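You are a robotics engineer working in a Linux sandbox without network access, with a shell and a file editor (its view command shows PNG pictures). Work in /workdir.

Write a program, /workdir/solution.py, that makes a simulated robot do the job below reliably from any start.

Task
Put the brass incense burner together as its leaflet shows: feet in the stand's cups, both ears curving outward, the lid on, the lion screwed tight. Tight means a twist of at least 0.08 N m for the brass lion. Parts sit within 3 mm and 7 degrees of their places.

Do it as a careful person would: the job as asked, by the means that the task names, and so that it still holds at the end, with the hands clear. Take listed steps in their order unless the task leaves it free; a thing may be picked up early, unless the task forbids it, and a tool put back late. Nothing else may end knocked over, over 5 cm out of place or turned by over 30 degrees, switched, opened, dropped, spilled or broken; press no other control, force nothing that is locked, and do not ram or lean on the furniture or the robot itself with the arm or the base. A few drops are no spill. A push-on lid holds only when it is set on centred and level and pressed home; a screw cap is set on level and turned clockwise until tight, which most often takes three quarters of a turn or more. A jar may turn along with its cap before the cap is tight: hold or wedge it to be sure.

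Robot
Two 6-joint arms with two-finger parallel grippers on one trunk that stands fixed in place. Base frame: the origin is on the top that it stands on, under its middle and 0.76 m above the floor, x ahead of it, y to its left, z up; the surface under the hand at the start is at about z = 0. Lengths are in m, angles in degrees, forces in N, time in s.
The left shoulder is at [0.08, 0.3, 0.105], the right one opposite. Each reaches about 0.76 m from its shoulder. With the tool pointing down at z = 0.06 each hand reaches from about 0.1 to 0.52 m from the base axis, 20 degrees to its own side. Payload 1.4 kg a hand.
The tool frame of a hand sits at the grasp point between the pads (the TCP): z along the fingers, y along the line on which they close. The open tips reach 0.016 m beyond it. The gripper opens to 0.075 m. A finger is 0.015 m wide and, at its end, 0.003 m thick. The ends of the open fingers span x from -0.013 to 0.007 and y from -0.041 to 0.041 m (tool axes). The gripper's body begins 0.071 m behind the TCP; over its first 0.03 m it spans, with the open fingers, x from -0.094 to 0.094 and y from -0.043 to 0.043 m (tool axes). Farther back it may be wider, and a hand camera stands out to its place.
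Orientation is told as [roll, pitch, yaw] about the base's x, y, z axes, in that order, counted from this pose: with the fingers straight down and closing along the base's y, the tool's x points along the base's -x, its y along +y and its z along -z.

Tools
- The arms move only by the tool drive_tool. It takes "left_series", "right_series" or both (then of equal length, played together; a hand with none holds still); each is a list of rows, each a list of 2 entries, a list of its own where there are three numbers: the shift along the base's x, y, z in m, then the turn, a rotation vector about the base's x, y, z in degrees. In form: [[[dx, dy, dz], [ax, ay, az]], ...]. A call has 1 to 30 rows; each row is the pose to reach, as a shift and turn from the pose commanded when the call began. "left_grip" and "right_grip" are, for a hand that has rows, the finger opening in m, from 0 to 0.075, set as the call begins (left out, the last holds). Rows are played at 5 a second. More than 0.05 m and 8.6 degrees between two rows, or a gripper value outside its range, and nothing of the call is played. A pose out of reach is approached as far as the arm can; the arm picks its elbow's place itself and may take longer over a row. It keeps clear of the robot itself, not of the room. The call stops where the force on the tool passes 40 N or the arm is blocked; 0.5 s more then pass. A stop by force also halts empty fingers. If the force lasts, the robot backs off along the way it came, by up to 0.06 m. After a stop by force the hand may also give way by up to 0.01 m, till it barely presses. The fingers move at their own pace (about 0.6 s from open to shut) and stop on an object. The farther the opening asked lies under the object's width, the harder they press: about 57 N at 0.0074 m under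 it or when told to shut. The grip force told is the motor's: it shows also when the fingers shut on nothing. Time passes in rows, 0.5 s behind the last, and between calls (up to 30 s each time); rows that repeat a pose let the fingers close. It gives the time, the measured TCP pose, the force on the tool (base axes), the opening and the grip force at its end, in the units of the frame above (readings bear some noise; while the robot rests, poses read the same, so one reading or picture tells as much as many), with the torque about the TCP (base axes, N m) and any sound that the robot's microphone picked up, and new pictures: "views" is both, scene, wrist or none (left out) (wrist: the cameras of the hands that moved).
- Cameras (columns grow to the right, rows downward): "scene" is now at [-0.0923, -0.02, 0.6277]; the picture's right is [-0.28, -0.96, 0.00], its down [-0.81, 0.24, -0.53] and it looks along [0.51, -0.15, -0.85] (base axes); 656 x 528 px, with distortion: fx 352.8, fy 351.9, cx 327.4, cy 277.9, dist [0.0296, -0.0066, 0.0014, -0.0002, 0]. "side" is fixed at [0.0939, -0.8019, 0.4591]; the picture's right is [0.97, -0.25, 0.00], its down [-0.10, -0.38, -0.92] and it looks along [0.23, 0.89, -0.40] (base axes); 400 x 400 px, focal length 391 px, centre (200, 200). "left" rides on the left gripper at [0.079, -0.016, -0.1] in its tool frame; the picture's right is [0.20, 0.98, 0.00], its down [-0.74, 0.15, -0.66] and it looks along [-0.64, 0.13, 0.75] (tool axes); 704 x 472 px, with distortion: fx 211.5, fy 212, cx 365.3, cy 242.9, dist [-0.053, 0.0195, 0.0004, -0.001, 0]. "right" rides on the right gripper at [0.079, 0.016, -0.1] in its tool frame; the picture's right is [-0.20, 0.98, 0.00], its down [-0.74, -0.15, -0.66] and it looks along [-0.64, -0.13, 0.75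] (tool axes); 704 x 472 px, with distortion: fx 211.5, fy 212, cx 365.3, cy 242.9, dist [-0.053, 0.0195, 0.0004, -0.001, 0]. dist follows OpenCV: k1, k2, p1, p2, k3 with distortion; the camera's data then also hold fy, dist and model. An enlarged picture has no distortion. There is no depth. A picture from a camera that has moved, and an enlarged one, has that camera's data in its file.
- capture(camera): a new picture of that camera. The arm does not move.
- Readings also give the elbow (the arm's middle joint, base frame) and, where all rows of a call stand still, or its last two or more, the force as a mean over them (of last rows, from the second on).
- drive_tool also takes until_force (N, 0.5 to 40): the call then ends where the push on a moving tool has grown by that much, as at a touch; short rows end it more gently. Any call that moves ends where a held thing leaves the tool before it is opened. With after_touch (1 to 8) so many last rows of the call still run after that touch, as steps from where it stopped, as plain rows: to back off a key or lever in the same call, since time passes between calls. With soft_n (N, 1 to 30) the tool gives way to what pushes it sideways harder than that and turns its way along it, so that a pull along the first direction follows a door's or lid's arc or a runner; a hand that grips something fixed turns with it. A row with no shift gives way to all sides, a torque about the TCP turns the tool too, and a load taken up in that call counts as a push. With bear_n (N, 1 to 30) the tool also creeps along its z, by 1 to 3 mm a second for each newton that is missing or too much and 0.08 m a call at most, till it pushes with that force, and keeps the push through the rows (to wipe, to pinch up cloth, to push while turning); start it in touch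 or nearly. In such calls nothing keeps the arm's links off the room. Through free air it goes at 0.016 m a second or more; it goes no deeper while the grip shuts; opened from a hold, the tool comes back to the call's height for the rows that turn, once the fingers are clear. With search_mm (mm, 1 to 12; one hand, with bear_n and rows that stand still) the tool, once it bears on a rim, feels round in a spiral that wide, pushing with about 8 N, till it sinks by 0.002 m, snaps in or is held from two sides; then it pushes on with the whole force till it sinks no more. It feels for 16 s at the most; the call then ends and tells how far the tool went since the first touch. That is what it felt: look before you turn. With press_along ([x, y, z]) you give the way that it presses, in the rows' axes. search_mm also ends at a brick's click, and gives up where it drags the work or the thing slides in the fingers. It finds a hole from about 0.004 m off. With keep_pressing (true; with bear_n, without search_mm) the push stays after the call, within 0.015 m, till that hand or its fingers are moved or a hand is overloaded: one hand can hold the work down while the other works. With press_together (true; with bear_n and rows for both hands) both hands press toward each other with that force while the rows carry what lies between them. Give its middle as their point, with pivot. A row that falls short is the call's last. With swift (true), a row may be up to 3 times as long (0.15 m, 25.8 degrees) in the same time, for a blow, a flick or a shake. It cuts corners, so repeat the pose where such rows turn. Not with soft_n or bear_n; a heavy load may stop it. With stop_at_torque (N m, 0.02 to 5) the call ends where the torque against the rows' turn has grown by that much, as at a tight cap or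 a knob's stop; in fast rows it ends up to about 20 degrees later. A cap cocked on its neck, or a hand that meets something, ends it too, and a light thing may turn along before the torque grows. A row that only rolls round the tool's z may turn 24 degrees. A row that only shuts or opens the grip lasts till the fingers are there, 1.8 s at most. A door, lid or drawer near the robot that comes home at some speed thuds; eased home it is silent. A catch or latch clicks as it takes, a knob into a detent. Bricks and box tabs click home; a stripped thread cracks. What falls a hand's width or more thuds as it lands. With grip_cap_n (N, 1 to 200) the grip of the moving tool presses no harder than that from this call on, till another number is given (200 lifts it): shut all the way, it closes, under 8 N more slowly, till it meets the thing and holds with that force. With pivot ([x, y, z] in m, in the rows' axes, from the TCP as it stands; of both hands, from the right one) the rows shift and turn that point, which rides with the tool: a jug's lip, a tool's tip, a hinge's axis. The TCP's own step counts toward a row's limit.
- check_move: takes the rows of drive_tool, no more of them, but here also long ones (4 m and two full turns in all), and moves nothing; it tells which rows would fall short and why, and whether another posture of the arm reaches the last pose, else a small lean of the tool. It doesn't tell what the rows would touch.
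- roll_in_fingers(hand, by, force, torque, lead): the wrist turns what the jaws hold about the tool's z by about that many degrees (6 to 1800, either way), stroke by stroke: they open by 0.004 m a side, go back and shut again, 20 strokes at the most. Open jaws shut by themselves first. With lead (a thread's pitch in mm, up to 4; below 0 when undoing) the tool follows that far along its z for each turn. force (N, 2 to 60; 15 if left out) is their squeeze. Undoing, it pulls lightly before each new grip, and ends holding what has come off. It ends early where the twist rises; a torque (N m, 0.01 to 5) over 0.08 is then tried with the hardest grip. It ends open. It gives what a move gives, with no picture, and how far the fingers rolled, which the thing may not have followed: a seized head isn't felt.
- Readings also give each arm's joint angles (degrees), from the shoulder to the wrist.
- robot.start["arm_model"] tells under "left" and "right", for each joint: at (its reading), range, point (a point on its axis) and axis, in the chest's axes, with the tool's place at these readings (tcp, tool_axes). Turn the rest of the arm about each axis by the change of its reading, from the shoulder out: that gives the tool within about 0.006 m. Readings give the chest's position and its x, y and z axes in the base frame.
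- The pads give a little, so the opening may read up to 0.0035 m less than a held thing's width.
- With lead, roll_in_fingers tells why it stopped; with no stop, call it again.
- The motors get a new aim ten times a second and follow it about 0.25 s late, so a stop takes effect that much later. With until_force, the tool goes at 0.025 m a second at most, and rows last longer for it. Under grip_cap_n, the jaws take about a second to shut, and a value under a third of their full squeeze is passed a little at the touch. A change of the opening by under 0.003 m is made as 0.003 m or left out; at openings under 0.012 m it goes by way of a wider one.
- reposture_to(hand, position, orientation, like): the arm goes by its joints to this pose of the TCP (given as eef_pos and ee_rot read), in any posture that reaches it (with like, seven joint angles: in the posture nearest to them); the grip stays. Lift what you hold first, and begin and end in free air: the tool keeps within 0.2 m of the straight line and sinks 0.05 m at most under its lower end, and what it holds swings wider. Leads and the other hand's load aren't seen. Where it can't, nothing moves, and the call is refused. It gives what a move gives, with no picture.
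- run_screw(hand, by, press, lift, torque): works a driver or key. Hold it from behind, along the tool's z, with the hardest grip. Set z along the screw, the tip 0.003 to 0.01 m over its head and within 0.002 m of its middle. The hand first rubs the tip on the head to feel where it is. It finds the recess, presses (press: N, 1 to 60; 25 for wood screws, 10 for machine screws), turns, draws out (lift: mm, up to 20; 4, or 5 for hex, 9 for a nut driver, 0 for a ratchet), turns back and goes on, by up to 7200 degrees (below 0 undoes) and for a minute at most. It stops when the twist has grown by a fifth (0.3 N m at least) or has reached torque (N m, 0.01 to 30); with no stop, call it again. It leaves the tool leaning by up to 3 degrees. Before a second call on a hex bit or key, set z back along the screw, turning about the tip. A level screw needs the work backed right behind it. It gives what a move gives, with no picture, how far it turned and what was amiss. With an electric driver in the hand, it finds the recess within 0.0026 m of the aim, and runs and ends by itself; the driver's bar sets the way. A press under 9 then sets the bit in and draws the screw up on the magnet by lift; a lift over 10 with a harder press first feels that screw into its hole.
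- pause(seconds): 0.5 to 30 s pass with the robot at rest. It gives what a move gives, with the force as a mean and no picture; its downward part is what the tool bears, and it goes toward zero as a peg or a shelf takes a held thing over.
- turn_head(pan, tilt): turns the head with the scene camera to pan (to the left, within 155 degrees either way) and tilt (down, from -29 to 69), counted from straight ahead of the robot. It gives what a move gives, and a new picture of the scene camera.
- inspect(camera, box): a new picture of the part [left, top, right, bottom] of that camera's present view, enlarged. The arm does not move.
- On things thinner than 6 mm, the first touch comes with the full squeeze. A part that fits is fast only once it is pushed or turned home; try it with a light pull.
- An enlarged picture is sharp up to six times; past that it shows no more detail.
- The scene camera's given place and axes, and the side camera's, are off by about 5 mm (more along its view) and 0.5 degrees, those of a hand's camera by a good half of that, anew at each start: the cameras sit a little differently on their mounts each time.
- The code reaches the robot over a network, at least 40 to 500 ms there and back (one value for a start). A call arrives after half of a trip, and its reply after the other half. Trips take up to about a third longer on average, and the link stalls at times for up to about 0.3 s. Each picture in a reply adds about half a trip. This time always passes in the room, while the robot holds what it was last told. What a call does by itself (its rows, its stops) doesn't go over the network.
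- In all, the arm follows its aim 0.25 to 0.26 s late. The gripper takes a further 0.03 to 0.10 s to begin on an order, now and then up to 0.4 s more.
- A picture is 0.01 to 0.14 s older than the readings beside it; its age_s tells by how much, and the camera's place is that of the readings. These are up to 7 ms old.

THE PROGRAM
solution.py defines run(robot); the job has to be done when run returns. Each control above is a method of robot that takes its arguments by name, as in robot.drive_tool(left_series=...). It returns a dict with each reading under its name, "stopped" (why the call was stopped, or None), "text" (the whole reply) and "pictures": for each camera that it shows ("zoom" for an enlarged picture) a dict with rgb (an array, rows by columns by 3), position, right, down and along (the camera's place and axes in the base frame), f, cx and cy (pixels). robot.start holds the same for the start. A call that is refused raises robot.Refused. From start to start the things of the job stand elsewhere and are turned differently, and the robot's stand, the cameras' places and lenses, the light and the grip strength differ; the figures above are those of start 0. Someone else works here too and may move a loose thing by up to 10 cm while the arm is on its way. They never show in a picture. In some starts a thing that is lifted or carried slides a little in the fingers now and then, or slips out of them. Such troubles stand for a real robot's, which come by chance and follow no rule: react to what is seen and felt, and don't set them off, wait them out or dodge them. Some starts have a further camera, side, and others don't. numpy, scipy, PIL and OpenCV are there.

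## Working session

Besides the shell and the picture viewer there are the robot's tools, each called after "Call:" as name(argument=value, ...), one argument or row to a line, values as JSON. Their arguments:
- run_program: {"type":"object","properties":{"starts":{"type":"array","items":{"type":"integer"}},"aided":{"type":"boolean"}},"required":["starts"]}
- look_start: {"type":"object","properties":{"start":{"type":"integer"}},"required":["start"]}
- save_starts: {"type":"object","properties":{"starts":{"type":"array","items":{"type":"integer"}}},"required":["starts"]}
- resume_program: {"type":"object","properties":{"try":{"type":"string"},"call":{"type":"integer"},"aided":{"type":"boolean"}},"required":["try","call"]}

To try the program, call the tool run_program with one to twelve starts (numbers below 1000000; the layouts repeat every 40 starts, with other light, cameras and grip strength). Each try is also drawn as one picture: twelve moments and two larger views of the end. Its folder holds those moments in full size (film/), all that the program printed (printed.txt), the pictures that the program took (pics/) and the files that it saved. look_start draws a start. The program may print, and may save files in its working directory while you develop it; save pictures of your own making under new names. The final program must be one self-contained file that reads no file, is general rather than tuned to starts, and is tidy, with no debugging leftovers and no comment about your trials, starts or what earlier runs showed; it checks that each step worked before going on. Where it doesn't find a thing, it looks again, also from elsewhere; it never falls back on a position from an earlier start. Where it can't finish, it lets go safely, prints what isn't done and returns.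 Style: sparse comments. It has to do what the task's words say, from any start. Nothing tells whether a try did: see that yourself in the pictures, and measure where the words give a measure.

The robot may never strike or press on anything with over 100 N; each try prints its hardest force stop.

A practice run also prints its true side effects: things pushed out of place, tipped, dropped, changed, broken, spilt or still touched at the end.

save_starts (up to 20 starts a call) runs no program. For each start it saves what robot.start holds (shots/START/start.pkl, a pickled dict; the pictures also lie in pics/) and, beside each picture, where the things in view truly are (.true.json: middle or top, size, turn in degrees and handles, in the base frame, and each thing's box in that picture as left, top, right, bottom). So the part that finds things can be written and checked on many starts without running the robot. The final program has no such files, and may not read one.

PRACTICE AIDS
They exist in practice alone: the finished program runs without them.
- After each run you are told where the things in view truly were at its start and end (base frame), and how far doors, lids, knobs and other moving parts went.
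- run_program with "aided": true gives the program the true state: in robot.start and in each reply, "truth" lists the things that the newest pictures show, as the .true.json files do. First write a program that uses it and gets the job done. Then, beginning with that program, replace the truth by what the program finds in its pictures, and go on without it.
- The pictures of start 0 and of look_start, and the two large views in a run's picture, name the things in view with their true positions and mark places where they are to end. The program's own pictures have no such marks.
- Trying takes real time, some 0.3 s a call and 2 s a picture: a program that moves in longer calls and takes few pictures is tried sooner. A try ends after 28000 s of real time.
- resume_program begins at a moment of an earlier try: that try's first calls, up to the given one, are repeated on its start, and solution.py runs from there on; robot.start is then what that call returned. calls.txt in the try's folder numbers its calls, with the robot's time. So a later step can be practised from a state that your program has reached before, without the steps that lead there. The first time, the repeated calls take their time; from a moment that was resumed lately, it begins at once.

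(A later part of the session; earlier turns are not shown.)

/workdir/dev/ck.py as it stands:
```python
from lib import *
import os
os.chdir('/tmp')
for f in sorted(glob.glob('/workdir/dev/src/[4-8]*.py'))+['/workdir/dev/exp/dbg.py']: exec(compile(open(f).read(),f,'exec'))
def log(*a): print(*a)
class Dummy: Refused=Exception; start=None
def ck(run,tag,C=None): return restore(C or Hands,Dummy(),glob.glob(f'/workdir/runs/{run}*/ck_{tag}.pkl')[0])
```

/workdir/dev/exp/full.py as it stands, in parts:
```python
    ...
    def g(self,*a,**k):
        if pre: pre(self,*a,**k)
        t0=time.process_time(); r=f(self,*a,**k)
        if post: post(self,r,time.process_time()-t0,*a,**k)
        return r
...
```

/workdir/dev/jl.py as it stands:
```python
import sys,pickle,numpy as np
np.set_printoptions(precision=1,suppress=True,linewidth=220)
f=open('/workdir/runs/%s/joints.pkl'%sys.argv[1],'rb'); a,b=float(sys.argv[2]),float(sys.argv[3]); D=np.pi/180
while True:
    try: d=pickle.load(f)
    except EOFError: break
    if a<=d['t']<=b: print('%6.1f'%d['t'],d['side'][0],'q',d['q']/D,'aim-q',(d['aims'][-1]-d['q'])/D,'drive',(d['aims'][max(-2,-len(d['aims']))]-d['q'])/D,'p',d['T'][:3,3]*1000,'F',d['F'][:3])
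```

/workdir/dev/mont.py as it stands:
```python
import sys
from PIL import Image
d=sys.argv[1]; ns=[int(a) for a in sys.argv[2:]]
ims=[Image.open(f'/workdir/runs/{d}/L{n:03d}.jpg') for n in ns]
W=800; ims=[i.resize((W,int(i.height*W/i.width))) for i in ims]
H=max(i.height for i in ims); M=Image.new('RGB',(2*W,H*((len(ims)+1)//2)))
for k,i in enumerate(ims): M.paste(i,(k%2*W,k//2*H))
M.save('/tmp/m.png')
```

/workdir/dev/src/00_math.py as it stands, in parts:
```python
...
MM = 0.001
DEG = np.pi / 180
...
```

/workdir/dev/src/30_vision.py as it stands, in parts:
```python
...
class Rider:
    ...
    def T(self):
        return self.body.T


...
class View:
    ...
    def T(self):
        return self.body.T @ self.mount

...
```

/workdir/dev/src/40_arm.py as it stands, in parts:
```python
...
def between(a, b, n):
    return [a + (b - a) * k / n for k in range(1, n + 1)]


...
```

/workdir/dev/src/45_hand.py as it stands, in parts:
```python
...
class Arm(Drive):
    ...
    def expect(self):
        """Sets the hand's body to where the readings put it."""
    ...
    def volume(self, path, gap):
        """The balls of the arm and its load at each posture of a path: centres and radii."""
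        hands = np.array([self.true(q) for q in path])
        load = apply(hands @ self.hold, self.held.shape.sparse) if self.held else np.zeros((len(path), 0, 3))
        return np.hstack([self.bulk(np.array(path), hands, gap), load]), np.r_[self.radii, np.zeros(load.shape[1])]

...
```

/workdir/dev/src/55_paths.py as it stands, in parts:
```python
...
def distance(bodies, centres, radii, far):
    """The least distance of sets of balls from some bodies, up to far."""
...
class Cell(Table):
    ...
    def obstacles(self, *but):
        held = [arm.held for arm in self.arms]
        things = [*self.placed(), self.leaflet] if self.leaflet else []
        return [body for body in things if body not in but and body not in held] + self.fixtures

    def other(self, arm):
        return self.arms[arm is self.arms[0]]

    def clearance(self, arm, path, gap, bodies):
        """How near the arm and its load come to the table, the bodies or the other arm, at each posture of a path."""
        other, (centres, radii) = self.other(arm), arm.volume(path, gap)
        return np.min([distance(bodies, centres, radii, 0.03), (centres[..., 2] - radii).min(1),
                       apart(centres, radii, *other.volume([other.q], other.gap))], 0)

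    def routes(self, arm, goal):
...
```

View /workdir/runs/042_start58/film.png

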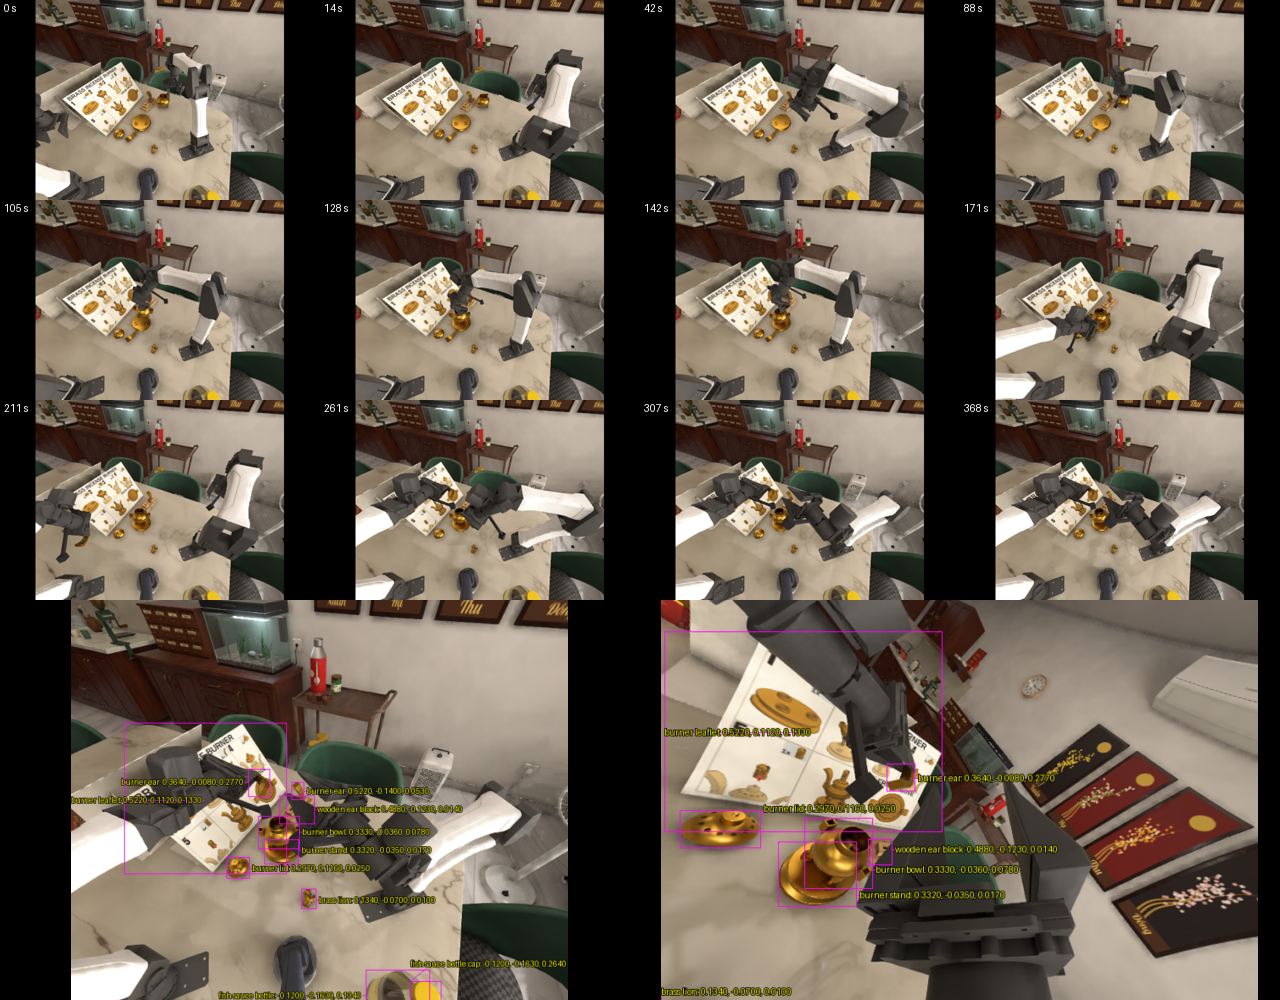

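```bash
cd /workdir/dev && export OMP_NUM_THREADS=1 OPENBLAS_NUM_THREADS=1 && python3 jl.py 042_start58 240 310 | cut -c1-200 | head -70; cat src/10_kin.py; cat exp/dbg.py | head -150
```

```text
 247.9 l q [ 40.3 -14.2 116.8   3.6  97.   70. ] aim-q [ 0.3 -0.1 -0.4 -0.7  0.4  0.5] drive [ 0.7  0.5  0.5 -1.7  1.   1.1] p [380.4   1.1 283.5] F [-1.4  0.7 -0.7]
 268.7 r q [ 73.  -23.2 164.9 -72.7 144.6  99.6] aim-q [-0.2 -1.1  0.2  0.2 -1.   0.1] drive [ 0.1 -0.2  0.9 -0.5  0.1  0.7] p [254.7 -41.3 273.2] F [-0.7  2.7 -1.3]
 272.1 r q [ 66.1 -20.8 160.3 -69.7 137.7 103.1] aim-q [-0.3 -0.3 -0.2  0.4  0.1  0.2] drive [-0.6  0.4 -0.9  1.  -0.9  0.9] p [280.6 -35.  289.2] F [-1.4  0.7 -0.6]
 274.2 r q [ 66.1 -20.8 160.2 -69.7 137.8 103. ] aim-q [-0.2 -0.5  0.   0.3 -0.5  0.1] drive [-0.2 -0.5  0.   0.3 -0.5  0.1] p [280.8 -35.1 289.4] F [ 0.4  0.9 -1.3]
 275.3 r q [ 66.1 -20.8 160.2 -69.7 137.8 103. ] aim-q [-0.2 -0.5  0.   0.3 -0.5  0.1] drive [-0.2 -0.5  0.   0.3 -0.5  0.1] p [280.8 -35.1 289.4] F [-0.6  0.3 -1.1]
 279.1 r q [ 80.3 -34.4 163.  -65.  151.3  95.9] aim-q [-0.  -0.1  0.1  0.3 -0.4 -0.1] drive [ 0.3 -0.8  0.8 -0.4  0.5 -0.8] p [228.5 -55.1 306.7] F [ 0.7 -1.1 -0.4]
 285.2 r q [ 80.4 -34.7 163.1 -65.  151.5  95.7] aim-q [-0.2 -0.3 -0.1  0.3 -0.6  0.3] drive [-0.2 -0.3 -0.1  0.3 -0.6  0.3] p [228.6 -56.2 307. ] F [-1.2 -0.2 -1. ]
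 286.3 r q [ 80.4 -34.7 163.1 -65.  151.5  95.7] aim-q [-0.2 -0.3 -0.1  0.3 -0.6  0.3] drive [-0.2 -0.3 -0.1  0.3 -0.6  0.3] p [228.6 -56.2 307. ] F [ 0.8  0.  -1. ]
 290.1 r q [ 89.8 -42.8 155.4 -58.8 160.3  86.4] aim-q [-0.3  0.3 -0.2  0.7 -0.9 -0.2] drive [ 0.  -0.5 -1.   0.  -0.  -0.9] p [202.7 -70.6 358.7] F [-0.5 -1.  -1.2]
 296.1 r q [ 89.9 -42.4 155.6 -60.2 160.3  85.5] aim-q [-0.3 -0.8 -0.1  1.7 -0.4  1. ] drive [-0.3 -0.8 -0.1  1.7 -0.4  1. ] p [202.2 -70.7 359.5] F [-0.7  0.5 -0.1]
 297.4 r q [ 89.9 -42.4 155.6 -60.2 160.3  85.5] aim-q [-0.3 -0.8 -0.1  1.7 -0.4  1. ] drive [-0.3 -0.8 -0.1  1.7 -0.4  1. ] p [202.2 -70.7 359.5] F [ 0.5  1.3 -0.4]
 301.2 r q [100.6 -38.2 147.8 -82.5 167.6  58.2] aim-q [-0.1 -0.4 -0.3  0.3 -0.1 -0. ] drive [ 0.2  0.4 -1.1 -0.4  0.7 -0.7] p [176.1 -80.1 406.3] F [ 1.  -0.2 -2.1]
 307.4 r q [100.5 -38.1 147.7 -83.4 167.6  57.8] aim-q [-0.1 -0.6  0.1  1.2 -0.3  0.5] drive [-0.1 -0.6  0.1  1.2 -0.3  0.5] p [176.4 -81.2 407.6] F [ 0.5 -0.5  0.2]
 308.5 r q [100.5 -38.1 147.7 -83.4 167.6  57.8] aim-q [-0.1 -0.6  0.1  1.2 -0.3  0.5] drive [-0.1 -0.6  0.1  1.2 -0.3  0.5] p [176.4 -81.2 407.6] F [ 0.6 -0.6  0.8]


# ---------------------------------------------------------------- kinematics

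TOOL_DOWN = np.diag([-1.0, 1.0, -1.0])
JOINTS = [0, 1, 3, 4, 5, 6]


class Chain:
    """One arm: yaw, three parallel pitch joints, wrist swing and roll."""

    def __init__(self, model, chest):
        self.at = np.array(model["at"])[JOINTS] * DEG
        self.limits = np.array(model["range"])[JOINTS] * DEG
        self.points = np.array(model["point"])[JOINTS] + chest
        self.axes = unit(np.array(model["axis"])[JOINTS])
        axes = Rotation.from_matrix(np.array(model["tool_axes"]).T).as_matrix()
        self.tool = pose(np.array(model["tcp"]) + chest, axes)
        self.level = np.array([0, 0, 90, 0, 90, 0]) * DEG
        tool, p, a = self.frames(self.level)
        self.sign = np.sign([a[0, 2], a[1, 1], a[2, 1], a[3, 1], -a[4, 2], a[5, 0]])
        wrist = np.array([p[4, 0], p[0, 1], p[5, 2]])
        self.base, self.shoulder = p[0], p[1] - [p[0, 0], p[0, 1], 0]
        self.upper = complex(*(p[2] - p[1])[[2, 0]])
        self.fore = complex(*(p[3] - p[2])[[2, 0]])
        self.neck = wrist[0] - p[3, 0]
        self.wrist = apply(inv(tool), wrist)

    def frames(self, q):
        T, points, axes = np.eye(4), [], []
        for point, axis, turn in zip(self.points, self.axes, q - self.at):
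            points.append(apply(T, point))
            axes.append(T[:3, :3] @ axis)
            R = rot(axis * turn)
            T = T @ pose(point - R @ point, R)
        return T @ self.tool, np.array(points), np.array(axes)

    def fk(self, q):
        return self.frames(q)[0]

    def jacobian(self, q):
        tool, points, axes = self.frames(q)
        return np.vstack([np.cross(axes, tool[:3, 3] - points).T, axes.T])

    def ik(self, T):
        """Joint angles for one pose or a stack of poses; NaN where out of reach."""
        w = T[..., :3, :3] @ self.wrist + T[..., :3, 3]
        dx, dy = w[..., 0] - self.base[0], w[..., 1] - self.base[1]
        yaw = np.arctan2(dy, dx)
        c, s = np.cos(yaw)[..., None], np.sin(yaw)[..., None]
        ahead = c * T[..., 0, :3] + s * T[..., 1, :3]
        left = c * T[..., 1, :3] - s * T[..., 0, :3]
        swing = -np.arcsin(np.clip(left[..., 2], -1, 1))
        pitch = np.arctan2(-T[..., 2, 2], ahead[..., 2])
        roll = np.arctan2(left[..., 0], left[..., 1])
        goal = (w[..., 2] + self.neck * np.sin(pitch) - self.shoulder[2]
                + 1j * (np.hypot(dx, dy) - self.neck * np.cos(pitch) - self.shoulder[0]))
        a, b = abs(self.upper), abs(self.fore)
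        with np.errstate(invalid="ignore"):
            bend = np.arccos((np.abs(goal) ** 2 - a * a - b * b) / (2 * a * b))
        elbow = bend - np.angle(self.fore / self.upper)
        lift = np.angle(goal / (self.upper + self.fore * np.exp(1j * np.nan_to_num(elbow))))
        return self.level + self.sign * np.stack([yaw, lift, elbow, pitch - lift - elbow, swing, roll], -1)

    def skeleton(self, q):
        """Shoulder, elbow, the forearm's end, the wrist and the motor that juts from it, for one or more postures."""
        yaw, lift, elbow, pitch = np.moveaxis((q - self.level) * self.sign, -1, 0)[:4]
        links = [np.full_like(yaw, complex(*self.shoulder[[2, 0]]), complex), self.upper * np.exp(1j * lift),
                 self.fore * np.exp(1j * (lift + elbow)),
                 *(link * np.exp(1j * (lift + elbow + pitch)) for link in (1j * self.neck, 0.07))]
        p, yaw = np.cumsum(np.stack(links, -1), -1), yaw[..., None]
        return np.stack([self.base[0] + p.imag * np.cos(yaw), self.base[1] + p.imag * np.sin(yaw), p.real], -1)

    def room(self, q):
        """Least distance of the joints from their ends."""
        return np.nan_to_num(np.minimum(q - self.limits[:, 0], self.limits[:, 1] - q).min(-1), nan=-9.0)


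# ---- development only
import pickle, time, os
from PIL import Image
np.set_printoptions(precision=1,suppress=True,linewidth=200)
U=np.r_[[MM]*3,[DEG]*3]; LOGF=open('log.txt','w'); COUNT=[0]; CELL=[None]
def log(*a):
    t=max(x.reply['t'] for x in CELL[0].arms) if CELL[0] else 0
    print('%4.0f'%t,*a,file=LOGF,flush=True)
def overlay(view,bodies,blockers):
    im=view.rgb.copy()
    for b in bodies:
        P,a,o,_=view.contour(b,list(bodies)+[x for x in blockers if x not in bodies],250)
        for (u,v),oo in zip(view.project(P).round().astype(int),o): im[v,u:u+2]=(0,255,255) if oo else (255,0,255)
    return im
_fit=fit; LAST={}
def fit(views,bodies,free,blockers=(),*a,**k):
    r=_fit(views,bodies,free,blockers,*a,**k); LAST.update(views=views,bodies=bodies,blockers=blockers,r=r,ims=None)
    if LAST.get('on'): LAST['ims']=[overlay(v,bodies,blockers) for v in views]; LAST['n']=LAST.get('n',0)+1
    return r
_look=Table.look
def look(self,arm,subjects,*a,**k):
    CELL[0]=self; LAST.update(on=True,n=0); COUNT[0]+=1; S0=(subjects or [arm.held])[0]; T0=S0.T; h0=arm.hold; ok='FAIL'; t0=time.process_time()
    try:
        r=_look(self,arm,subjects,*a,**k); ok='ok'; return r
    finally:
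        LAST['on']=False; vs=LAST['views']
        log(' look',COUNT[0],arm.side[0],ok,'x%d'%LAST['n'],' '.join('%s:%s'%(b.kind,'/'.join('%.2f'%LAST['r'].get((v,b),-1) for v in vs)) for b in LAST['bodies']),'hand',offset(arm.hand.T,arm.hand.expected)/U,'subj',(offset(S0.T,T0)/U)[[0,1,2,5]],*(['hold',offset(arm.hold,h0)/U] if arm.held else []),'%.1fs'%(time.process_time()-t0))
        ims=LAST['ims']; ims[0]=ims[0][::-1,::-1]; M=np.zeros((max(i.shape[0] for i in ims),sum(i.shape[1] for i in ims),3),np.uint8); x=0
        for i in ims: M[:i.shape[0],x:x+i.shape[1]]=i; x+=i.shape[1]
        Image.fromarray(M).save('L%03d.jpg'%COUNT[0],quality=88)
Table.look=look
_over=Table.overview
def overview(self):
    CELL[0]=self; t0=time.process_time(); _over(self)
    log('overview %.1fs'%(time.process_time()-t0),*['%s%s %s d%s'%(p.kind,'' if p.sure else '?',p.middle/MM,np.round(-p.T[2,:3]*10)) for p in self.placed()])
Table.overview=overview

def true_of(reply,name): return [t for t in reply.get('truth',[]) if name in t['name']]
class Counted:
    def __init__(s,robot,n=0,start=None): s.r,s.n,s.start,s.Refused,s.last=robot,n,start or robot.start,robot.Refused,None
    def __getattr__(s,k):
        f=getattr(s.r,k)
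        def call(**kw):
            s.n+=1; s.last=r=f(**kw)
            for line in str(r.get('text','')).splitlines():
                if line.strip() and not line.startswith(('left_','right_','t:','chest ','head pan','left joints allow','right joints allow','stopped in','truth','{','[',' ')): log('   NOTE',k,line[:130])
            if r.get('stopped'): log('   STOPPED',r['stopped'])
            return r
        return call
ARMKEYS=('errors','unknown','last_seen','sag','band','aim','q','gap','hold','calibrated','misses','weight','weight_at','opening')
def save(c,tag):
    idx=lambda p: None if p is None else c.parts.index(p)
    d=dict(start={k:({n:{**p,'rgb':np.zeros_like(p['rgb'])[:,:,:]} for n,p in v.items()} if k=='pictures' and 0 else v) for k,v in c.robot.start.items()},n=c.robot.n,head=c.head.T,leaflet=c.leaflet.T,chart=c.chart.__dict__,
      parts=[(p.T,idx(p.carrier),p.seat,p.sure) for p in c.parts],more=[(p.home,p.support,p.detours) for p in c.parts],stray=[(p.astray,p.last_place) for p in c.parts],grips=[a.grip and tuple(a.grip) for a in c.arms],shunned=[c.shunned[p] for p in c.pieces],tight=c.tight,
      arms=[({k:getattr(a,k) for k in ARMKEYS},a.camera.mount,idx(a.held),{k:v for k,v in a.reply.items() if k!='pictures'}) for a in c.arms])
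    d['chart']={k:(v.astype(np.float32) if k=='places' else v) for k,v in d['chart'].items() if k!='maps'}
    pickle.dump(d,open('ck_%s.pkl'%tag,'wb')); log('checkpoint',tag,'call',c.robot.n)
def restore(C,robot,path):
    d=pickle.load(open(path,'rb')); rs=Drive.resync; Drive.resync=lambda s:None
    c=C(Counted(robot,d['n'],d['start'])); Drive.resync=rs; CELL[0]=c
    c.head.T=d['head']; c.leaflet=Body(d['leaflet'],SHAPES['leaflet']); c.chart=Chart.__new__(Chart); c.chart.__dict__.update(d['chart'])
    for p,(T,i,seat,sure) in zip(c.parts,d['parts']):
        p.T,p.carrier,p.sure=T,None if i is None else c.parts[i],sure
        p.seat=seat if seat is None else next((s for s in SEATS[p.kind] if np.abs(s-seat).sum()<1e-9),seat)
    if 'more' in d:
        for p,m in zip(c.parts,d['more']): p.home,p.support,p.detours=m
        for a,g in zip(c.arms,d['grips']): a.grip=g and Grip(*g)
        for p,v in zip(c.pieces,d['shunned']):
            if v.shape==c.shunned[p].shape: c.shunned[p]=v
        for p,m in zip(c.parts,d.get('stray',[])): p.astray,p.last_place=m
        c.tight=d['tight']
    for a,(st,m,h,reply) in zip(c.arms,d['arms']):
        a.__dict__.update(st); a.camera.mount=m; a.held=None if h is None else c.parts[h]; a.reply=reply
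    return c
JLOG=open('joints.pkl','wb'); _play=Drive.play
def play(self,aims,*a,**k):
    q0=self.q
    try: _play(self,aims,*a,**k)
    finally:
        r=self.reply; pickle.dump(dict(side=self.side,t=r['t'],q0=q0,aims=aims[-6:],q=self.q,F=np.r_[r[self.side+'_ft_force'],r[self.side+'_torque']],held=getattr(self,'held',None) and self.held.kind,hold=getattr(self,'hold',None),J=self.chain.jacobian(self.q),T=self.chain.fk(self.q),sag=self.sag.copy(),band=self.band.copy()),JLOG); JLOG.flush()
Drive.play=play
def truth(c,names=('lion','lid','bowl','stand')):
    r=c.robot.capture(camera='scene'); T=r.get('truth') or []
    T=T['things'] if isinstance(T,dict) else T
    log('   truth',*['%s %s %s'%(n,np.array(t['centre'])*1000,(t['yaw'],t['tilt'])) for n in names for t in T if t['name'].endswith(n)])
```

```bash
cd /workdir/dev && export OMP_NUM_THREADS=1 OPENBLAS_NUM_THREADS=1 && cat > t70.py <<'E'
from ck import *
c=ck('042_start58','04',Job); L,R=c.arms
L.q=np.radians([40.3,-14.2,116.8,3.6,97,70]); L.expect()
print(R.chain.limits/DEG)
def detail(arm,q,gap=0.05):
    C,Rr=arm.volume([q],gap); o=c.other(arm); out=[]
    for b in c.obstacles():
        d=np.array([distance([b],C[0][k][None,None],Rr[k],0.05)[0] for k in range(len(Rr))]); k=d.argmin()
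        if d[k]<0.02: out.append((getattr(b,'kind',None) or str(b.T[:2,3]),k,round(d[k]/MM)))
    oc,orr=o.volume([o.q],o.gap); g=(cdist(C[0],oc[0])-orr-Rr[:,None]); i,j=np.unravel_index(g.argmin(),g.shape)
    return out,('other',i,j,round(g.min()/MM)),len(arm.radii)
for q in ([66.1,-20.8,160.3,-69.7,137.7,103.1],[80.3,-34.4,163,-65,151.3,95.9],[100.5,-38.1,147.7,-83.4,167.6,57.8]):
    R.q=np.radians(q); R.expect(); print(q,detail(R,R.q), 'park',R.parking/DEG)
    for k,stops in enumerate(c.routes(R,R.parking)):
        path=[]
        for a,b in zip([R.q,*stops],[*stops,R.parking]): path+=between(a,b,15)
        cl=c.clearance(R,path,0.05,c.obstacles()); i=cl.argmin()
        if k<6 or cl.min()>-0.01 and k<30: print('  ',k,len(stops),'%.0f'%(cl.min()/MM),i,path[i]/DEG,detail(R,path[i]))
E
python3 t70.py
```

```text
[[-148.  173.]
 [ -88.  118.]
 [   2.  175.]
 [ -88.   88.]
 [   2.  178.]
 [-118.  118.]]
[66.1, -20.8, 160.3, -69.7, 137.7, 103.1] ([], ('other', np.int64(0), np.int64(487), 13), 194) park [-50.  -30.1 100.5  74.6  90.    0. ]
   0 0 -23 1 [ 50.6 -22.  152.3 -50.5 131.3  89.4] ([], ('other', np.int64(183), np.int64(183), -23), 194)
   1 2 -23 16 [ 50.6 -22.  152.2 -50.4 131.3  89.4] ([], ('other', np.int64(183), np.int64(183), -23), 194)
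   2 2 -28 16 [ 50.6 -23.4 149.  -45.8 131.3  89.3] ([], ('other', np.int64(183), np.int64(183), -28), 194)
   3 2 -23 16 [ 50.7 -22.3 152.4 -50.3 131.4  89.3] ([], ('other', np.int64(183), np.int64(183), -23), 194)
   4 2 -29 16 [ 50.7 -23.6 149.1 -45.7 131.4  89.3] ([], ('other', np.int64(183), np.int64(183), -29), 194)
   5 2 -41 5 [ 64.3 -23.2 134.9 -15.8 118.6  61.9] ([], ('other', np.int64(169), np.int64(183), -41), 194)
[80.3, -34.4, 163, -65, 151.3, 95.9] ([], ('other', np.int64(18), np.int64(183), 6), 194) park [-50.  -30.1 100.5  74.6  90.    0. ]
   0 0 -32 2 [ 54.2 -33.5 150.5 -37.1 139.   76.7] ([], ('other', np.int64(183), np.int64(183), -32), 194)
   1 2 -32 17 [ 54.2 -33.5 150.4 -37.  139.   76.7] ([], ('other', np.int64(183), np.int64(183), -32), 194)
   2 2 -41 17 [ 54.2 -32.4 147.6 -35.3 139.   76.7] ([], ('other', np.int64(183), np.int64(183), -41), 194)
   3 2 -32 17 [ 54.2 -33.5 150.4 -37.  139.   76.7] ([], ('other', np.int64(183), np.int64(183), -32), 194)
   4 2 -41 17 [ 54.2 -32.4 147.6 -35.3 139.   76.7] ([], ('other', np.int64(183), np.int64(183), -41), 194)
   5 2 -5 2 [ 79.2 -32.9 149.7 -39.  139.   76.7] ([], ('other', np.int64(81), np.int64(183), -5), 194)
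   7 3 -5 2 [ 79.2 -32.9 149.7 -39.  139.   76.7] ([], ('other', np.int64(81), np.int64(183), -5), 194)
   8 3 -5 2 [ 79.2 -32.9 149.7 -39.  139.   76.7] ([], ('other', np.int64(81), np.int64(183), -5), 194)
   10 3 -5 2 [ 79.2 -32.9 149.7 -39.  139.   76.7] ([], ('other', np.int64(81), np.int64(183), -5), 194)
   11 3 -5 2 [ 79.2 -32.9 149.7 -39.  139.   76.7] ([], ('other', np.int64(81), np.int64(183), -5), 194)
   12 3 -5 2 [ 79.2 -32.9 149.7 -39.  139.   76.7] ([], ('other', np.int64(81), np.int64(183), -5), 194)
   14 3 -5 2 [ 79.2 -32.9 149.7 -39.  139.   76.7] ([], ('other', np.int64(81), np.int64(183), -5), 194)
   15 3 -5 2 [ 79.2 -32.9 149.7 -39.  139.   76.7] ([], ('other', np.int64(81), np.int64(183), -5), 194)
   16 3 -5 2 [ 79.2 -32.9 149.7 -39.  139.   76.7] ([], ('other', np.int64(81), np.int64(183), -5), 194)
   18 3 -5 2 [ 79.2 -32.9 149.7 -39.  139.   76.7] ([], ('other', np.int64(81), np.int64(183), -5), 194)
   20 3 -1 1 [ 79.8 -34.2 160.7 -67.4 151.3  91.9] ([], ('other', np.int64(53), np.int64(183), -1), 194)
   21 3 -5 2 [ 79.2 -32.9 149.7 -39.  139.   76.7] ([], ('other', np.int64(81), np.int64(183), -5), 194)
   22 3 -5 2 [ 79.2 -32.9 149.7 -39.  139.   76.7] ([], ('other', np.int64(81), np.int64(183), -5), 194)
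   23 3 -5 2 [ 79.2 -32.9 149.7 -39.  139.   76.7] ([], ('other', np.int64(81), np.int64(183), -5), 194)
   24 3 -5 2 [ 79.2 -32.9 149.7 -39.  139.   76.7] ([], ('other', np.int64(81), np.int64(183), -5), 194)
   26 3 -5 2 [ 79.2 -32.9 149.7 -39.  139.   76.7] ([], ('other', np.int64(81), np.int64(183), -5), 194)
   27 3 -5 2 [ 79.2 -32.9 149.7 -39.  139.   76.7] ([], ('other', np.int64(81), np.int64(183), -5), 194)
[100.5, -38.1, 147.7, -83.4, 167.6, 57.8] ([('[0. 0.]', np.int64(183), 11)], ('other', np.int64(0), np.int64(183), 79), 194) park [-50.  -30.1 100.5  74.6  90.    0. ]
   0 0 11 4 [ 50.3 -35.4 132.  -30.7 141.7  38.5] ([], ('other', np.int64(183), np.int64(183), 11), 194)
   1 2 -17 1 [ 99.6 -36.6 140.9 -63.6 157.3  50.1] ([('[0. 0.]', np.int64(183), -17)], ('other', np.int64(48), np.int64(183), 85), 194)
   2 3 -17 1 [ 99.6 -36.6 140.9 -63.6 157.3  50.1] ([('[0. 0.]', np.int64(183), -17)], ('other', np.int64(48), np.int64(183), 85), 194)
   3 3 -17 1 [ 99.6 -36.6 140.9 -63.6 157.3  50.1] ([('[0. 0.]', np.int64(183), -17)], ('other', np.int64(48), np.int64(183), 85), 194)
   4 3 -17 1 [ 99.6 -36.6 140.9 -63.6 157.3  50.1] ([('[0. 0.]', np.int64(183), -17)], ('other', np.int64(48), np.int64(183), 85), 194)
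   5 3 -17 1 [ 99.6 -36.6 140.9 -63.6 157.3  50.1] ([('[0. 0.]', np.int64(183), -17)], ('other', np.int64(48), np.int64(183), 85), 194)
```

```bash
cd /workdir/dev && python3 mont.py 042_start58 19 20 && cat src/50_table.py
```

```text
# ---------------------------------------------------------------- what is where

TURN_STEP = {"bowl": 15, "block": 12, "ear": 12, "lion": 20, "stand": 360, "lid": 360}
WORK_AREA = np.array(list(itertools.product(np.linspace(0.05, 0.62, 8), np.linspace(-0.38, 0.32, 8), (0, 0.1))))
WELL_SEEN = 0.42


def turned(degrees):
    return pose(axes=rot(EZ * degrees * DEG))


SEATS = {"bowl": [pose([0, 0, 26.5 * MM]) @ turned(yaw) for yaw in (0, 120, 240)],
         "ear": [turned(yaw) @ pose([SOCKET_OUT * MM, 0, SOCKET_TOP * MM]) for yaw in (0, 180)],
         "lid": [pose([0, 0, (NECK_TOP - 6.8) * MM]) @ turned(yaw) for yaw in range(0, 360, 30)],
         "lion": [pose([0, 0, (KNOB_TOP + 3) * MM]) @ turned(yaw) for yaw in range(0, 360, 10)]}


class Part(Body):
    """A thing of the job. It rests on the table, is held, or is seated on a carrier."""

    def __init__(self, kind):
        super().__init__(None, SHAPES[kind])
        self.kind, self.carrier, self.seat = kind, None, None
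        self.sure, self.astray, self.home = False, False, False
        self.support, self.detours, self.alarms = 0, 0, 0
        self.last_place = np.array([0.33, 0, 0])

    @property
    def middle(self):
        return apply(self.T, self.shape.middle)

    def play(self):
        """How far it may lie off its seat."""
        return doubt(0.5, 1, 2, 3) if self.kind == "ear" else doubt(0.7, 1, 0.7, 0.1 if self.kind == "lid" else 2)

    def sit(self):
        """Judges from the last fit whether it sits in its place on its carrier."""
        relative = inv(self.carrier.T) @ self.T
        seats = SEATS[self.kind]
        if self.kind in ("lid", "lion"):
            height = relative[2, 3] if self.kind == "lion" else seats[0][2, 3]
            seats = [pose([0, 0, min(height, seats[0][2, 3] + 0.5 * MM)], rot(EZ * yaw_of(relative)))]
        seat = min(seats, key=lambda s: np.abs(s - relative).sum())
        miss = offset(relative, seat)
        self.home = np.hypot(*miss[:2]) < 2.5 * MM and abs(miss[2]) < 2 * MM and np.linalg.norm(miss[3:]) < 6 * DEG
        self.seat = seat if self.home else relative
        return self.home

    def unseat(self):
        self.carrier, self.seat, self.home = None, None, False

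    def suppose(self, T, xy=2, yaw=2):
        """Expects it to rest about there."""
        level = self.kind != "ear" and T[2, 2] > (0.99 if self.kind == "lion" else 0.999)
        yaw = 0.1 if level and self.kind == "lid" else yaw
        if level and self.carrier is None:
            T = pose([*T[:2, 3], 0], rot(EZ * yaw_of(T)))
        if self.carrier:
            self.expect(T, doubt(xy + 3, 3, 3, yaw + 3))
        else:
            self.expect(T, doubt(xy, 0.3, 0.15, yaw) if level else doubt(xy, 0.6 * xy, 1.5 * yaw, yaw) if self.astray else doubt(xy, 1.2, 3, yaw))


class Table:
    """The parts, as the cameras find them."""

    def __init__(self, robot):
        self.robot = robot
        self.arms = [Arm(robot, side) for side in ("left", "right")]
        picture = robot.start["pictures"]["scene"]
        self.head = Body(camera_pose(picture), None, doubt(0.1, 8, 0.6, 0.01))
        self.camera = View(picture, self.head)
        self.parts = [Part(kind) for kind in ("stand", "bowl", "lid", "block", "ear", "ear", "lion")]
        self.stand, self.bowl, self.lid, self.block, *self.ears, self.lion = self.parts
        self.pieces = [self.bowl, *self.ears, self.lid, self.lion]
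        self.leaflet, self.chart = None, None

    def carrier_of(self, part):
        return {"bowl": self.stand, "lion": self.lid}.get(part.kind, self.bowl)

    def open_seats(self, part):
        """The seats that a part can be in as things stand."""
        carrier = self.carrier_of(part)
        taken = [other.seat for other in self.pieces if other is not part and other.home]
        ready = part in self.pieces and (carrier.sure if carrier is self.stand else carrier.home)
        return [seat for seat in SEATS[part.kind] if not any(seat is other for other in taken)] if ready else []

    def nearest_seat(self, part, T):
        """The open seat that is nearest to a pose, and the step from there to the pose."""
        seats = [(seat, offset(T, self.carrier_of(part).T @ seat)) for seat in self.open_seats(part)]
        return min(seats, key=lambda s: np.linalg.norm(s[1] * [1, 1, 1, 0.05, 0.05, 0.05]), default=(None, np.ones(6)))

    def holder(self, part):
        return next((arm for arm in self.arms if arm.held is part), None)

    def loose(self, part):
        return part.carrier is None and not self.holder(part)

    def placed(self):
        return [part for part in self.parts if part.T is not None]

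    def burner(self):
        return [self.stand, *(part for part in self.pieces if part.carrier)]

    def in_sight(self, view, part):
        blockers = [*self.placed(), *self.screens()]
        return len(view.contour(part, blockers)[0]) > max(0.5 * len(view.contour(part, [part])[0]), 40)

    def screens(self):
        return [screen for arm in self.arms for screen in arm.screens()]

    def links(self, parts):
        return [(part, part.carrier, part.seat, part.play()) for part in parts if part.carrier in parts]

    def fit_burner(self, view, T, blockers):
        """Fits the stand with all that sits on it, starting from a pose of the stand."""
        parts = self.burner()
        for part in parts:
            part.suppose(part.carrier.T @ part.seat if part.carrier else T, 5, 6)
        support = fit([view], parts, parts, blockers, (5, 2.5, 1.2), self.links(parts))
        for part in parts:
            part.support = support.get((view, part), 0)
        return np.mean([part.support for part in parts[:2] if part is self.stand or part.home])

    def candidates(self, chart, part):
        if part is self.stand and self.bowl.carrier:
            cloud = np.vstack([apply(inv(part.T) @ member.T, member.shape.cloud) for member in self.burner()])
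            whole = types.SimpleNamespace(cloud=cloud, middle=cloud.mean(0), tone="brass")
            return [T for _, T in chart.search(whole, [turned(yaw) for yaw in range(0, 360, 15)], 6)]
        poses = [resting(part.kind, down, yaw=yaw * DEG) for down in RESTS[part.kind]
                 for yaw in range(0, 360, TURN_STEP[part.kind] if down == UPRIGHT else min(TURN_STEP[part.kind], 20))]
        found = [T for _, T in chart.search(part.shape, poses, 8 if len(RESTS[part.kind]) > 2 else 3)]
        if part is self.stand:
            return [T @ turned(yaw) for T in found[:2] for yaw in range(0, 120, 12)]
        if part.kind == "ear" and self.block.T is not None:
            found += [self.block.T @ pose([x, 0, 0.028]) @ turned(yaw) for x in (-0.035, 0.035) for yaw in (90, -90)]
        return found

    def tumbled(self, view, chart, part, screens):
        """Poses in which a part that has fallen may lie, also leaning on or on top of something."""
        shape, supports = part.shape, [body for body in self.placed() if body.sure]
        poses = [resting(part.kind, down, yaw=yaw * DEG) for down in directions(50) for yaw in range(0, 360, 30)]
        for _, T in chart.search(shape, poses, 14):
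            part.expect(chart.tip(shape, T)[1], doubt(6, 6, 12, 12))
            fit([view], [part], [part], screens, (8, 4, 2))
            for height in np.arange(0, 0.04, 0.002):
                T = chart.at_height(shape, part.T, height)
                if all(body.shape.depth(apply(inv(body.T) @ T, shape.sparse)) < 2 * MM for body in supports):
                    yield T
                    break

    def find_seated(self, view, part, blockers):
        """Tells whether a missing part lies in one of its seats after all."""
        carrier, before, results = self.carrier_of(part), part.T, []
        for seat in self.open_seats(part)[::{"lid": 12, "lion": 3}.get(part.kind, 1)]:
            part.expect(carrier.T @ seat, doubt(2, 2, 3, 10))
            results.append((fit([view], [part], [part], blockers, (3, 2, 1.2)).get((view, part), 0), part.T))
        support, part.T = max([(0.5, before), *results], key=first)
        if support > 0.5:
            part.carrier = carrier
            part.sit()
        return support > 0.5

    def judge(self, view, chart, part, T, blockers):
        """Fits a part from this pose on. Returns how well edges and colours bear it out."""
        if part is self.stand:
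            support = self.fit_burner(view, T, blockers)
            return support, 1 if self.bowl.carrier else chart.match(part.shape, part.T, 0)[0]
        part.suppose(T, 5, 8)
        support = fit([view], [part], [part], blockers, (5, 2.5, 1.2)).get((view, part), 0)
        return support, chart.match(part.shape, part.T, 0)[0]

    def find(self, view, wanted):
        """Confirms or searches the wanted parts in one view. Those that it finds become sure."""
        chart, screens = Chart(view), self.screens()
        chart.cover_leaflet(self.leaflet)

        def blockers():
            return screens + [p for p in self.placed() if p.sure]

        def accept(part):
            for member in self.burner() if part is self.stand else [part]:
                member.sure = True
                if member is not self.block:
                    chart.cover(member)

        def good(support, colour, least=WELL_SEEN):
            return support > least and colour > 0.35 and support + colour > 1.05

        for part in self.placed():
            if part not in wanted and part.carrier is None:
                accept(part)
        for part in wanted:
            before = [(p, p.T) for p in self.placed()]
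            least = 0.55 if part.astray else WELL_SEEN
            if part.T is not None and good(*self.judge(view, chart, part, part.T, blockers()), least):
                accept(part)
            else:
                for p, T in before:
                    p.T = T
        for part in (part for part in wanted if not part.sure):
            if self.find_seated(view, part, blockers()):
                accept(part)
                continue
            before, results = [(p, p.T) for p in self.parts], []
            poses = self.candidates(chart, part) + ([] if part.T is None else [part.T])
            if part.astray and part in self.pieces:
                poses += self.tumbled(view, chart, part, screens)
            for T in poses:
                if all(np.linalg.norm(apply(T, part.shape.middle) - p.middle) > 0.02 for p in self.placed() if p.sure):
                    results.append((self.judge(view, chart, part, T, blockers()), part.T))
            best = max(results, key=lambda r: sum(r[0]), default=None)
            if best and good(*best[0]):
                self.judge(view, chart, part, best[1], blockers())
                accept(part)
            else:
                for p, T in before:
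                    p.T = T
        return chart

    def wide_view(self, name, camera):
        strays = [part.last_place * [1, 1, 0] + AROUND * [0.25, 0.25, 0] for part in self.parts if part.astray]
        box = box_round(camera, np.vstack([WORK_AREA, *strays]))
        return box and View(mosaic(self.robot, name, box, camera.size), camera.body, camera.mount)

    def find_leaflet(self, view):
        """Finds the large parts, corrects the scene camera's pose by them, and finds the leaflet."""
        whole = View(self.robot.capture(camera="scene")["pictures"]["scene"], self.head)
        self.leaflet = Body(leaflet_in(whole), SHAPES["leaflet"])
        self.find(view, self.parts[:3])
        upright = [part for part in self.parts[:3] if part.sure]
        for part in upright:
            part.suppose(part.T, 10, 3)
        fit([view], upright, [*upright, self.head], spans=(3, 1.5, 1.2))
        self.leaflet.T = leaflet_in(whole)

    def overview(self):
        """Goes over the whole table with the scene camera. What is hidden from it keeps its place."""
        for arm in self.arms:
            arm.expect()
        view = self.wide_view("scene", self.camera)
        if self.leaflet is None:
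            self.find_leaflet(view)
        wanted = [part for part in self.parts if self.loose(part) and (not part.sure or self.in_sight(view, part))]
        for part in wanted:
            part.sure = False
        self.chart = self.find(view, wanted)
        if self.stand in wanted and self.stand.sure:
            gone = [part for part in self.burner()[1:] if part.support < 0.25 and self.in_sight(view, part)]
            gone += [part for part in self.burner()[1:] if part.carrier in gone and part not in gone]
            for part in gone:
                part.unseat()
                part.T, part.sure, part.astray = None, False, True
            if gone:
                self.find(view, gone)

    def zoom(self, name, camera, points):
        box = box_round(camera, points, camera.size / 6)
        if box:
            return View(self.robot.inspect(camera=name, box=box)["pictures"]["zoom"], camera.body, camera.mount)

    def glance(self, arm):
        """Checks that none of the loose things in sight has left its place."""
        for each in self.arms:
            each.expect()
        things = [part for part in self.placed() if part.sure and self.loose(part) and part.alarms < 3]
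        if not things:
            return
        points = np.vstack([apply(part.T, part.shape.hull) + margin for part in things for margin in 0.008 * AROUND])
        views = [self.zoom(arm.side, arm.camera, points), self.zoom("scene", self.camera, points)]
        for part in things:
            blockers, supports = [p for p in self.placed() if p is not part] + self.screens(), []
            for view in (view for view in views if view and self.in_sight(view, part)):
                twin = Body(part.T, part.shape, doubt(6, 3, 2, 4))
                supports += fit([view], [twin], [twin], blockers, (7, 3, 1.5)).values()
            if max(supports, default=1) < 0.22:
                part.sure, part.alarms = False, part.alarms + 1
                raise Trouble(f"the {part.kind} has been moved")

    def measure(self, arm, subjects, focus, grip):
        """Fits hand, load and subjects in the hand's camera and the scene camera. Returns the views if that works."""
        bodies = [*subjects, arm.held] if arm.held else [*subjects]
        points = np.vstack([apply(p.T, p.shape.hull) for p in focus or bodies])
        points = np.vstack([points + margin for margin in 0.008 * AROUND])
        wrist, scene = self.zoom(arm.side, arm.camera, points), self.zoom("scene", self.camera, points)
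        views = [view for view in (wrist, scene) if view]
        blockers, before = [*self.placed(), *self.screens()], [(p, p.T) for p in bodies]
        for attempt in range(2):
            links = self.links(subjects)
            for part, T in before:
                part.suppose(T, 2 + 3 * attempt, 2 + 4 * attempt)
                if not self.loose(part) and not part.carrier:
                    part.expect(T, doubt(100, 100, 50, 50) if part is arm.held else doubt(4, 4, 2, 2))
            if arm.held:
                slack = doubt(0.7, 0.7, 1, 1) if grip is None else grip
                links.append((arm.held, arm.hand, arm.hold, slack + attempt * doubt(3, 3, 8, 8)))
            if wrist and not arm.held and (attempt or not arm.calibrated):
                aim(wrist, subjects, blockers, 3 if arm.calibrated else 8)
            spans = (10, 6, 3, 1.5, 1) if attempt or not arm.calibrated else (5, 2.5, 1.2, 0.8)
            support = fit(views, bodies, [arm.hand, *bodies], blockers, spans, links)
            seen = [max((support.get((view, part), 0) for view in views), default=0)
                    for part in (bodies[0], arm.held or bodies[0])]
            ties = [support[key] for key in [(scene, arm.held), *((wrist, part) for part in subjects)] if key in support]
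            tied = max(ties, default=0) > WELL_SEEN if arm.calibrated else sum(ties) > 0.52 * len(ties)
            if min(seen) > WELL_SEEN and (tied or not subjects):
                arm.learn()
                if arm.held:
                    arm.hold = inv(arm.hand.T) @ arm.held.T
                return views
            arm.hand.T = arm.hand.expected
        for part, T in before:
            part.T = T

    def find_load(self, arm):
        """Searches the hand's camera for a load that has swung or slid in the fingers."""
        part, hand, results = arm.held, arm.hand.T, []
        view = self.zoom(arm.side, arm.camera, apply(hand, PAD) + 1.6 * part.shape.radius * AROUND)
        blockers, sag = self.screens(), hand[:3, 1] * hand[2, 1] - EZ
        for angle, slid in itertools.product(range(-90, 91, 15), (0, 0.008)):
            part.expect(shifted(pivoted(hand, angle * DEG) @ arm.hold, slid * sag), doubt(4, 4, 8, 8))
            results.append((fit([view], [part], [part], blockers, (8, 4, 2, 1)).get((view, part), 0), part.T))
        support, T = max(results, key=first)
        if support > WELL_SEEN:
            arm.hold = inv(hand) @ T
        arm.expect()
        return support > WELL_SEEN

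    def look(self, arm, subjects, focus=None, grip=None):
        """Measures hand, load and subjects against each other.

        focus names the parts to zoom in on; grip is the doubt about a load that has just been gripped."""
        for each in self.arms:
            each.expect()
        hold, views = arm.hold, self.measure(arm, subjects, focus, grip)
        if not views and arm.held and self.find_load(arm):
            views = self.measure(arm, subjects, focus, doubt(1.5, 1.5, 3, 3))
        arm.misses = 0 if views else arm.misses + 1
        if not views:
            part = subjects[0] if subjects else arm.held
            part.astray = self.loose(part)
            part.sure = not part.astray
            raise Trouble(f"the {part.kind} is not where it was expected")
        if arm.held and grip is None and np.linalg.norm(offset(arm.hold, hold)[3:]) > 10 * DEG:
            raise Trouble(f"the {arm.held.kind} has swung in the fingers")
        return views
```

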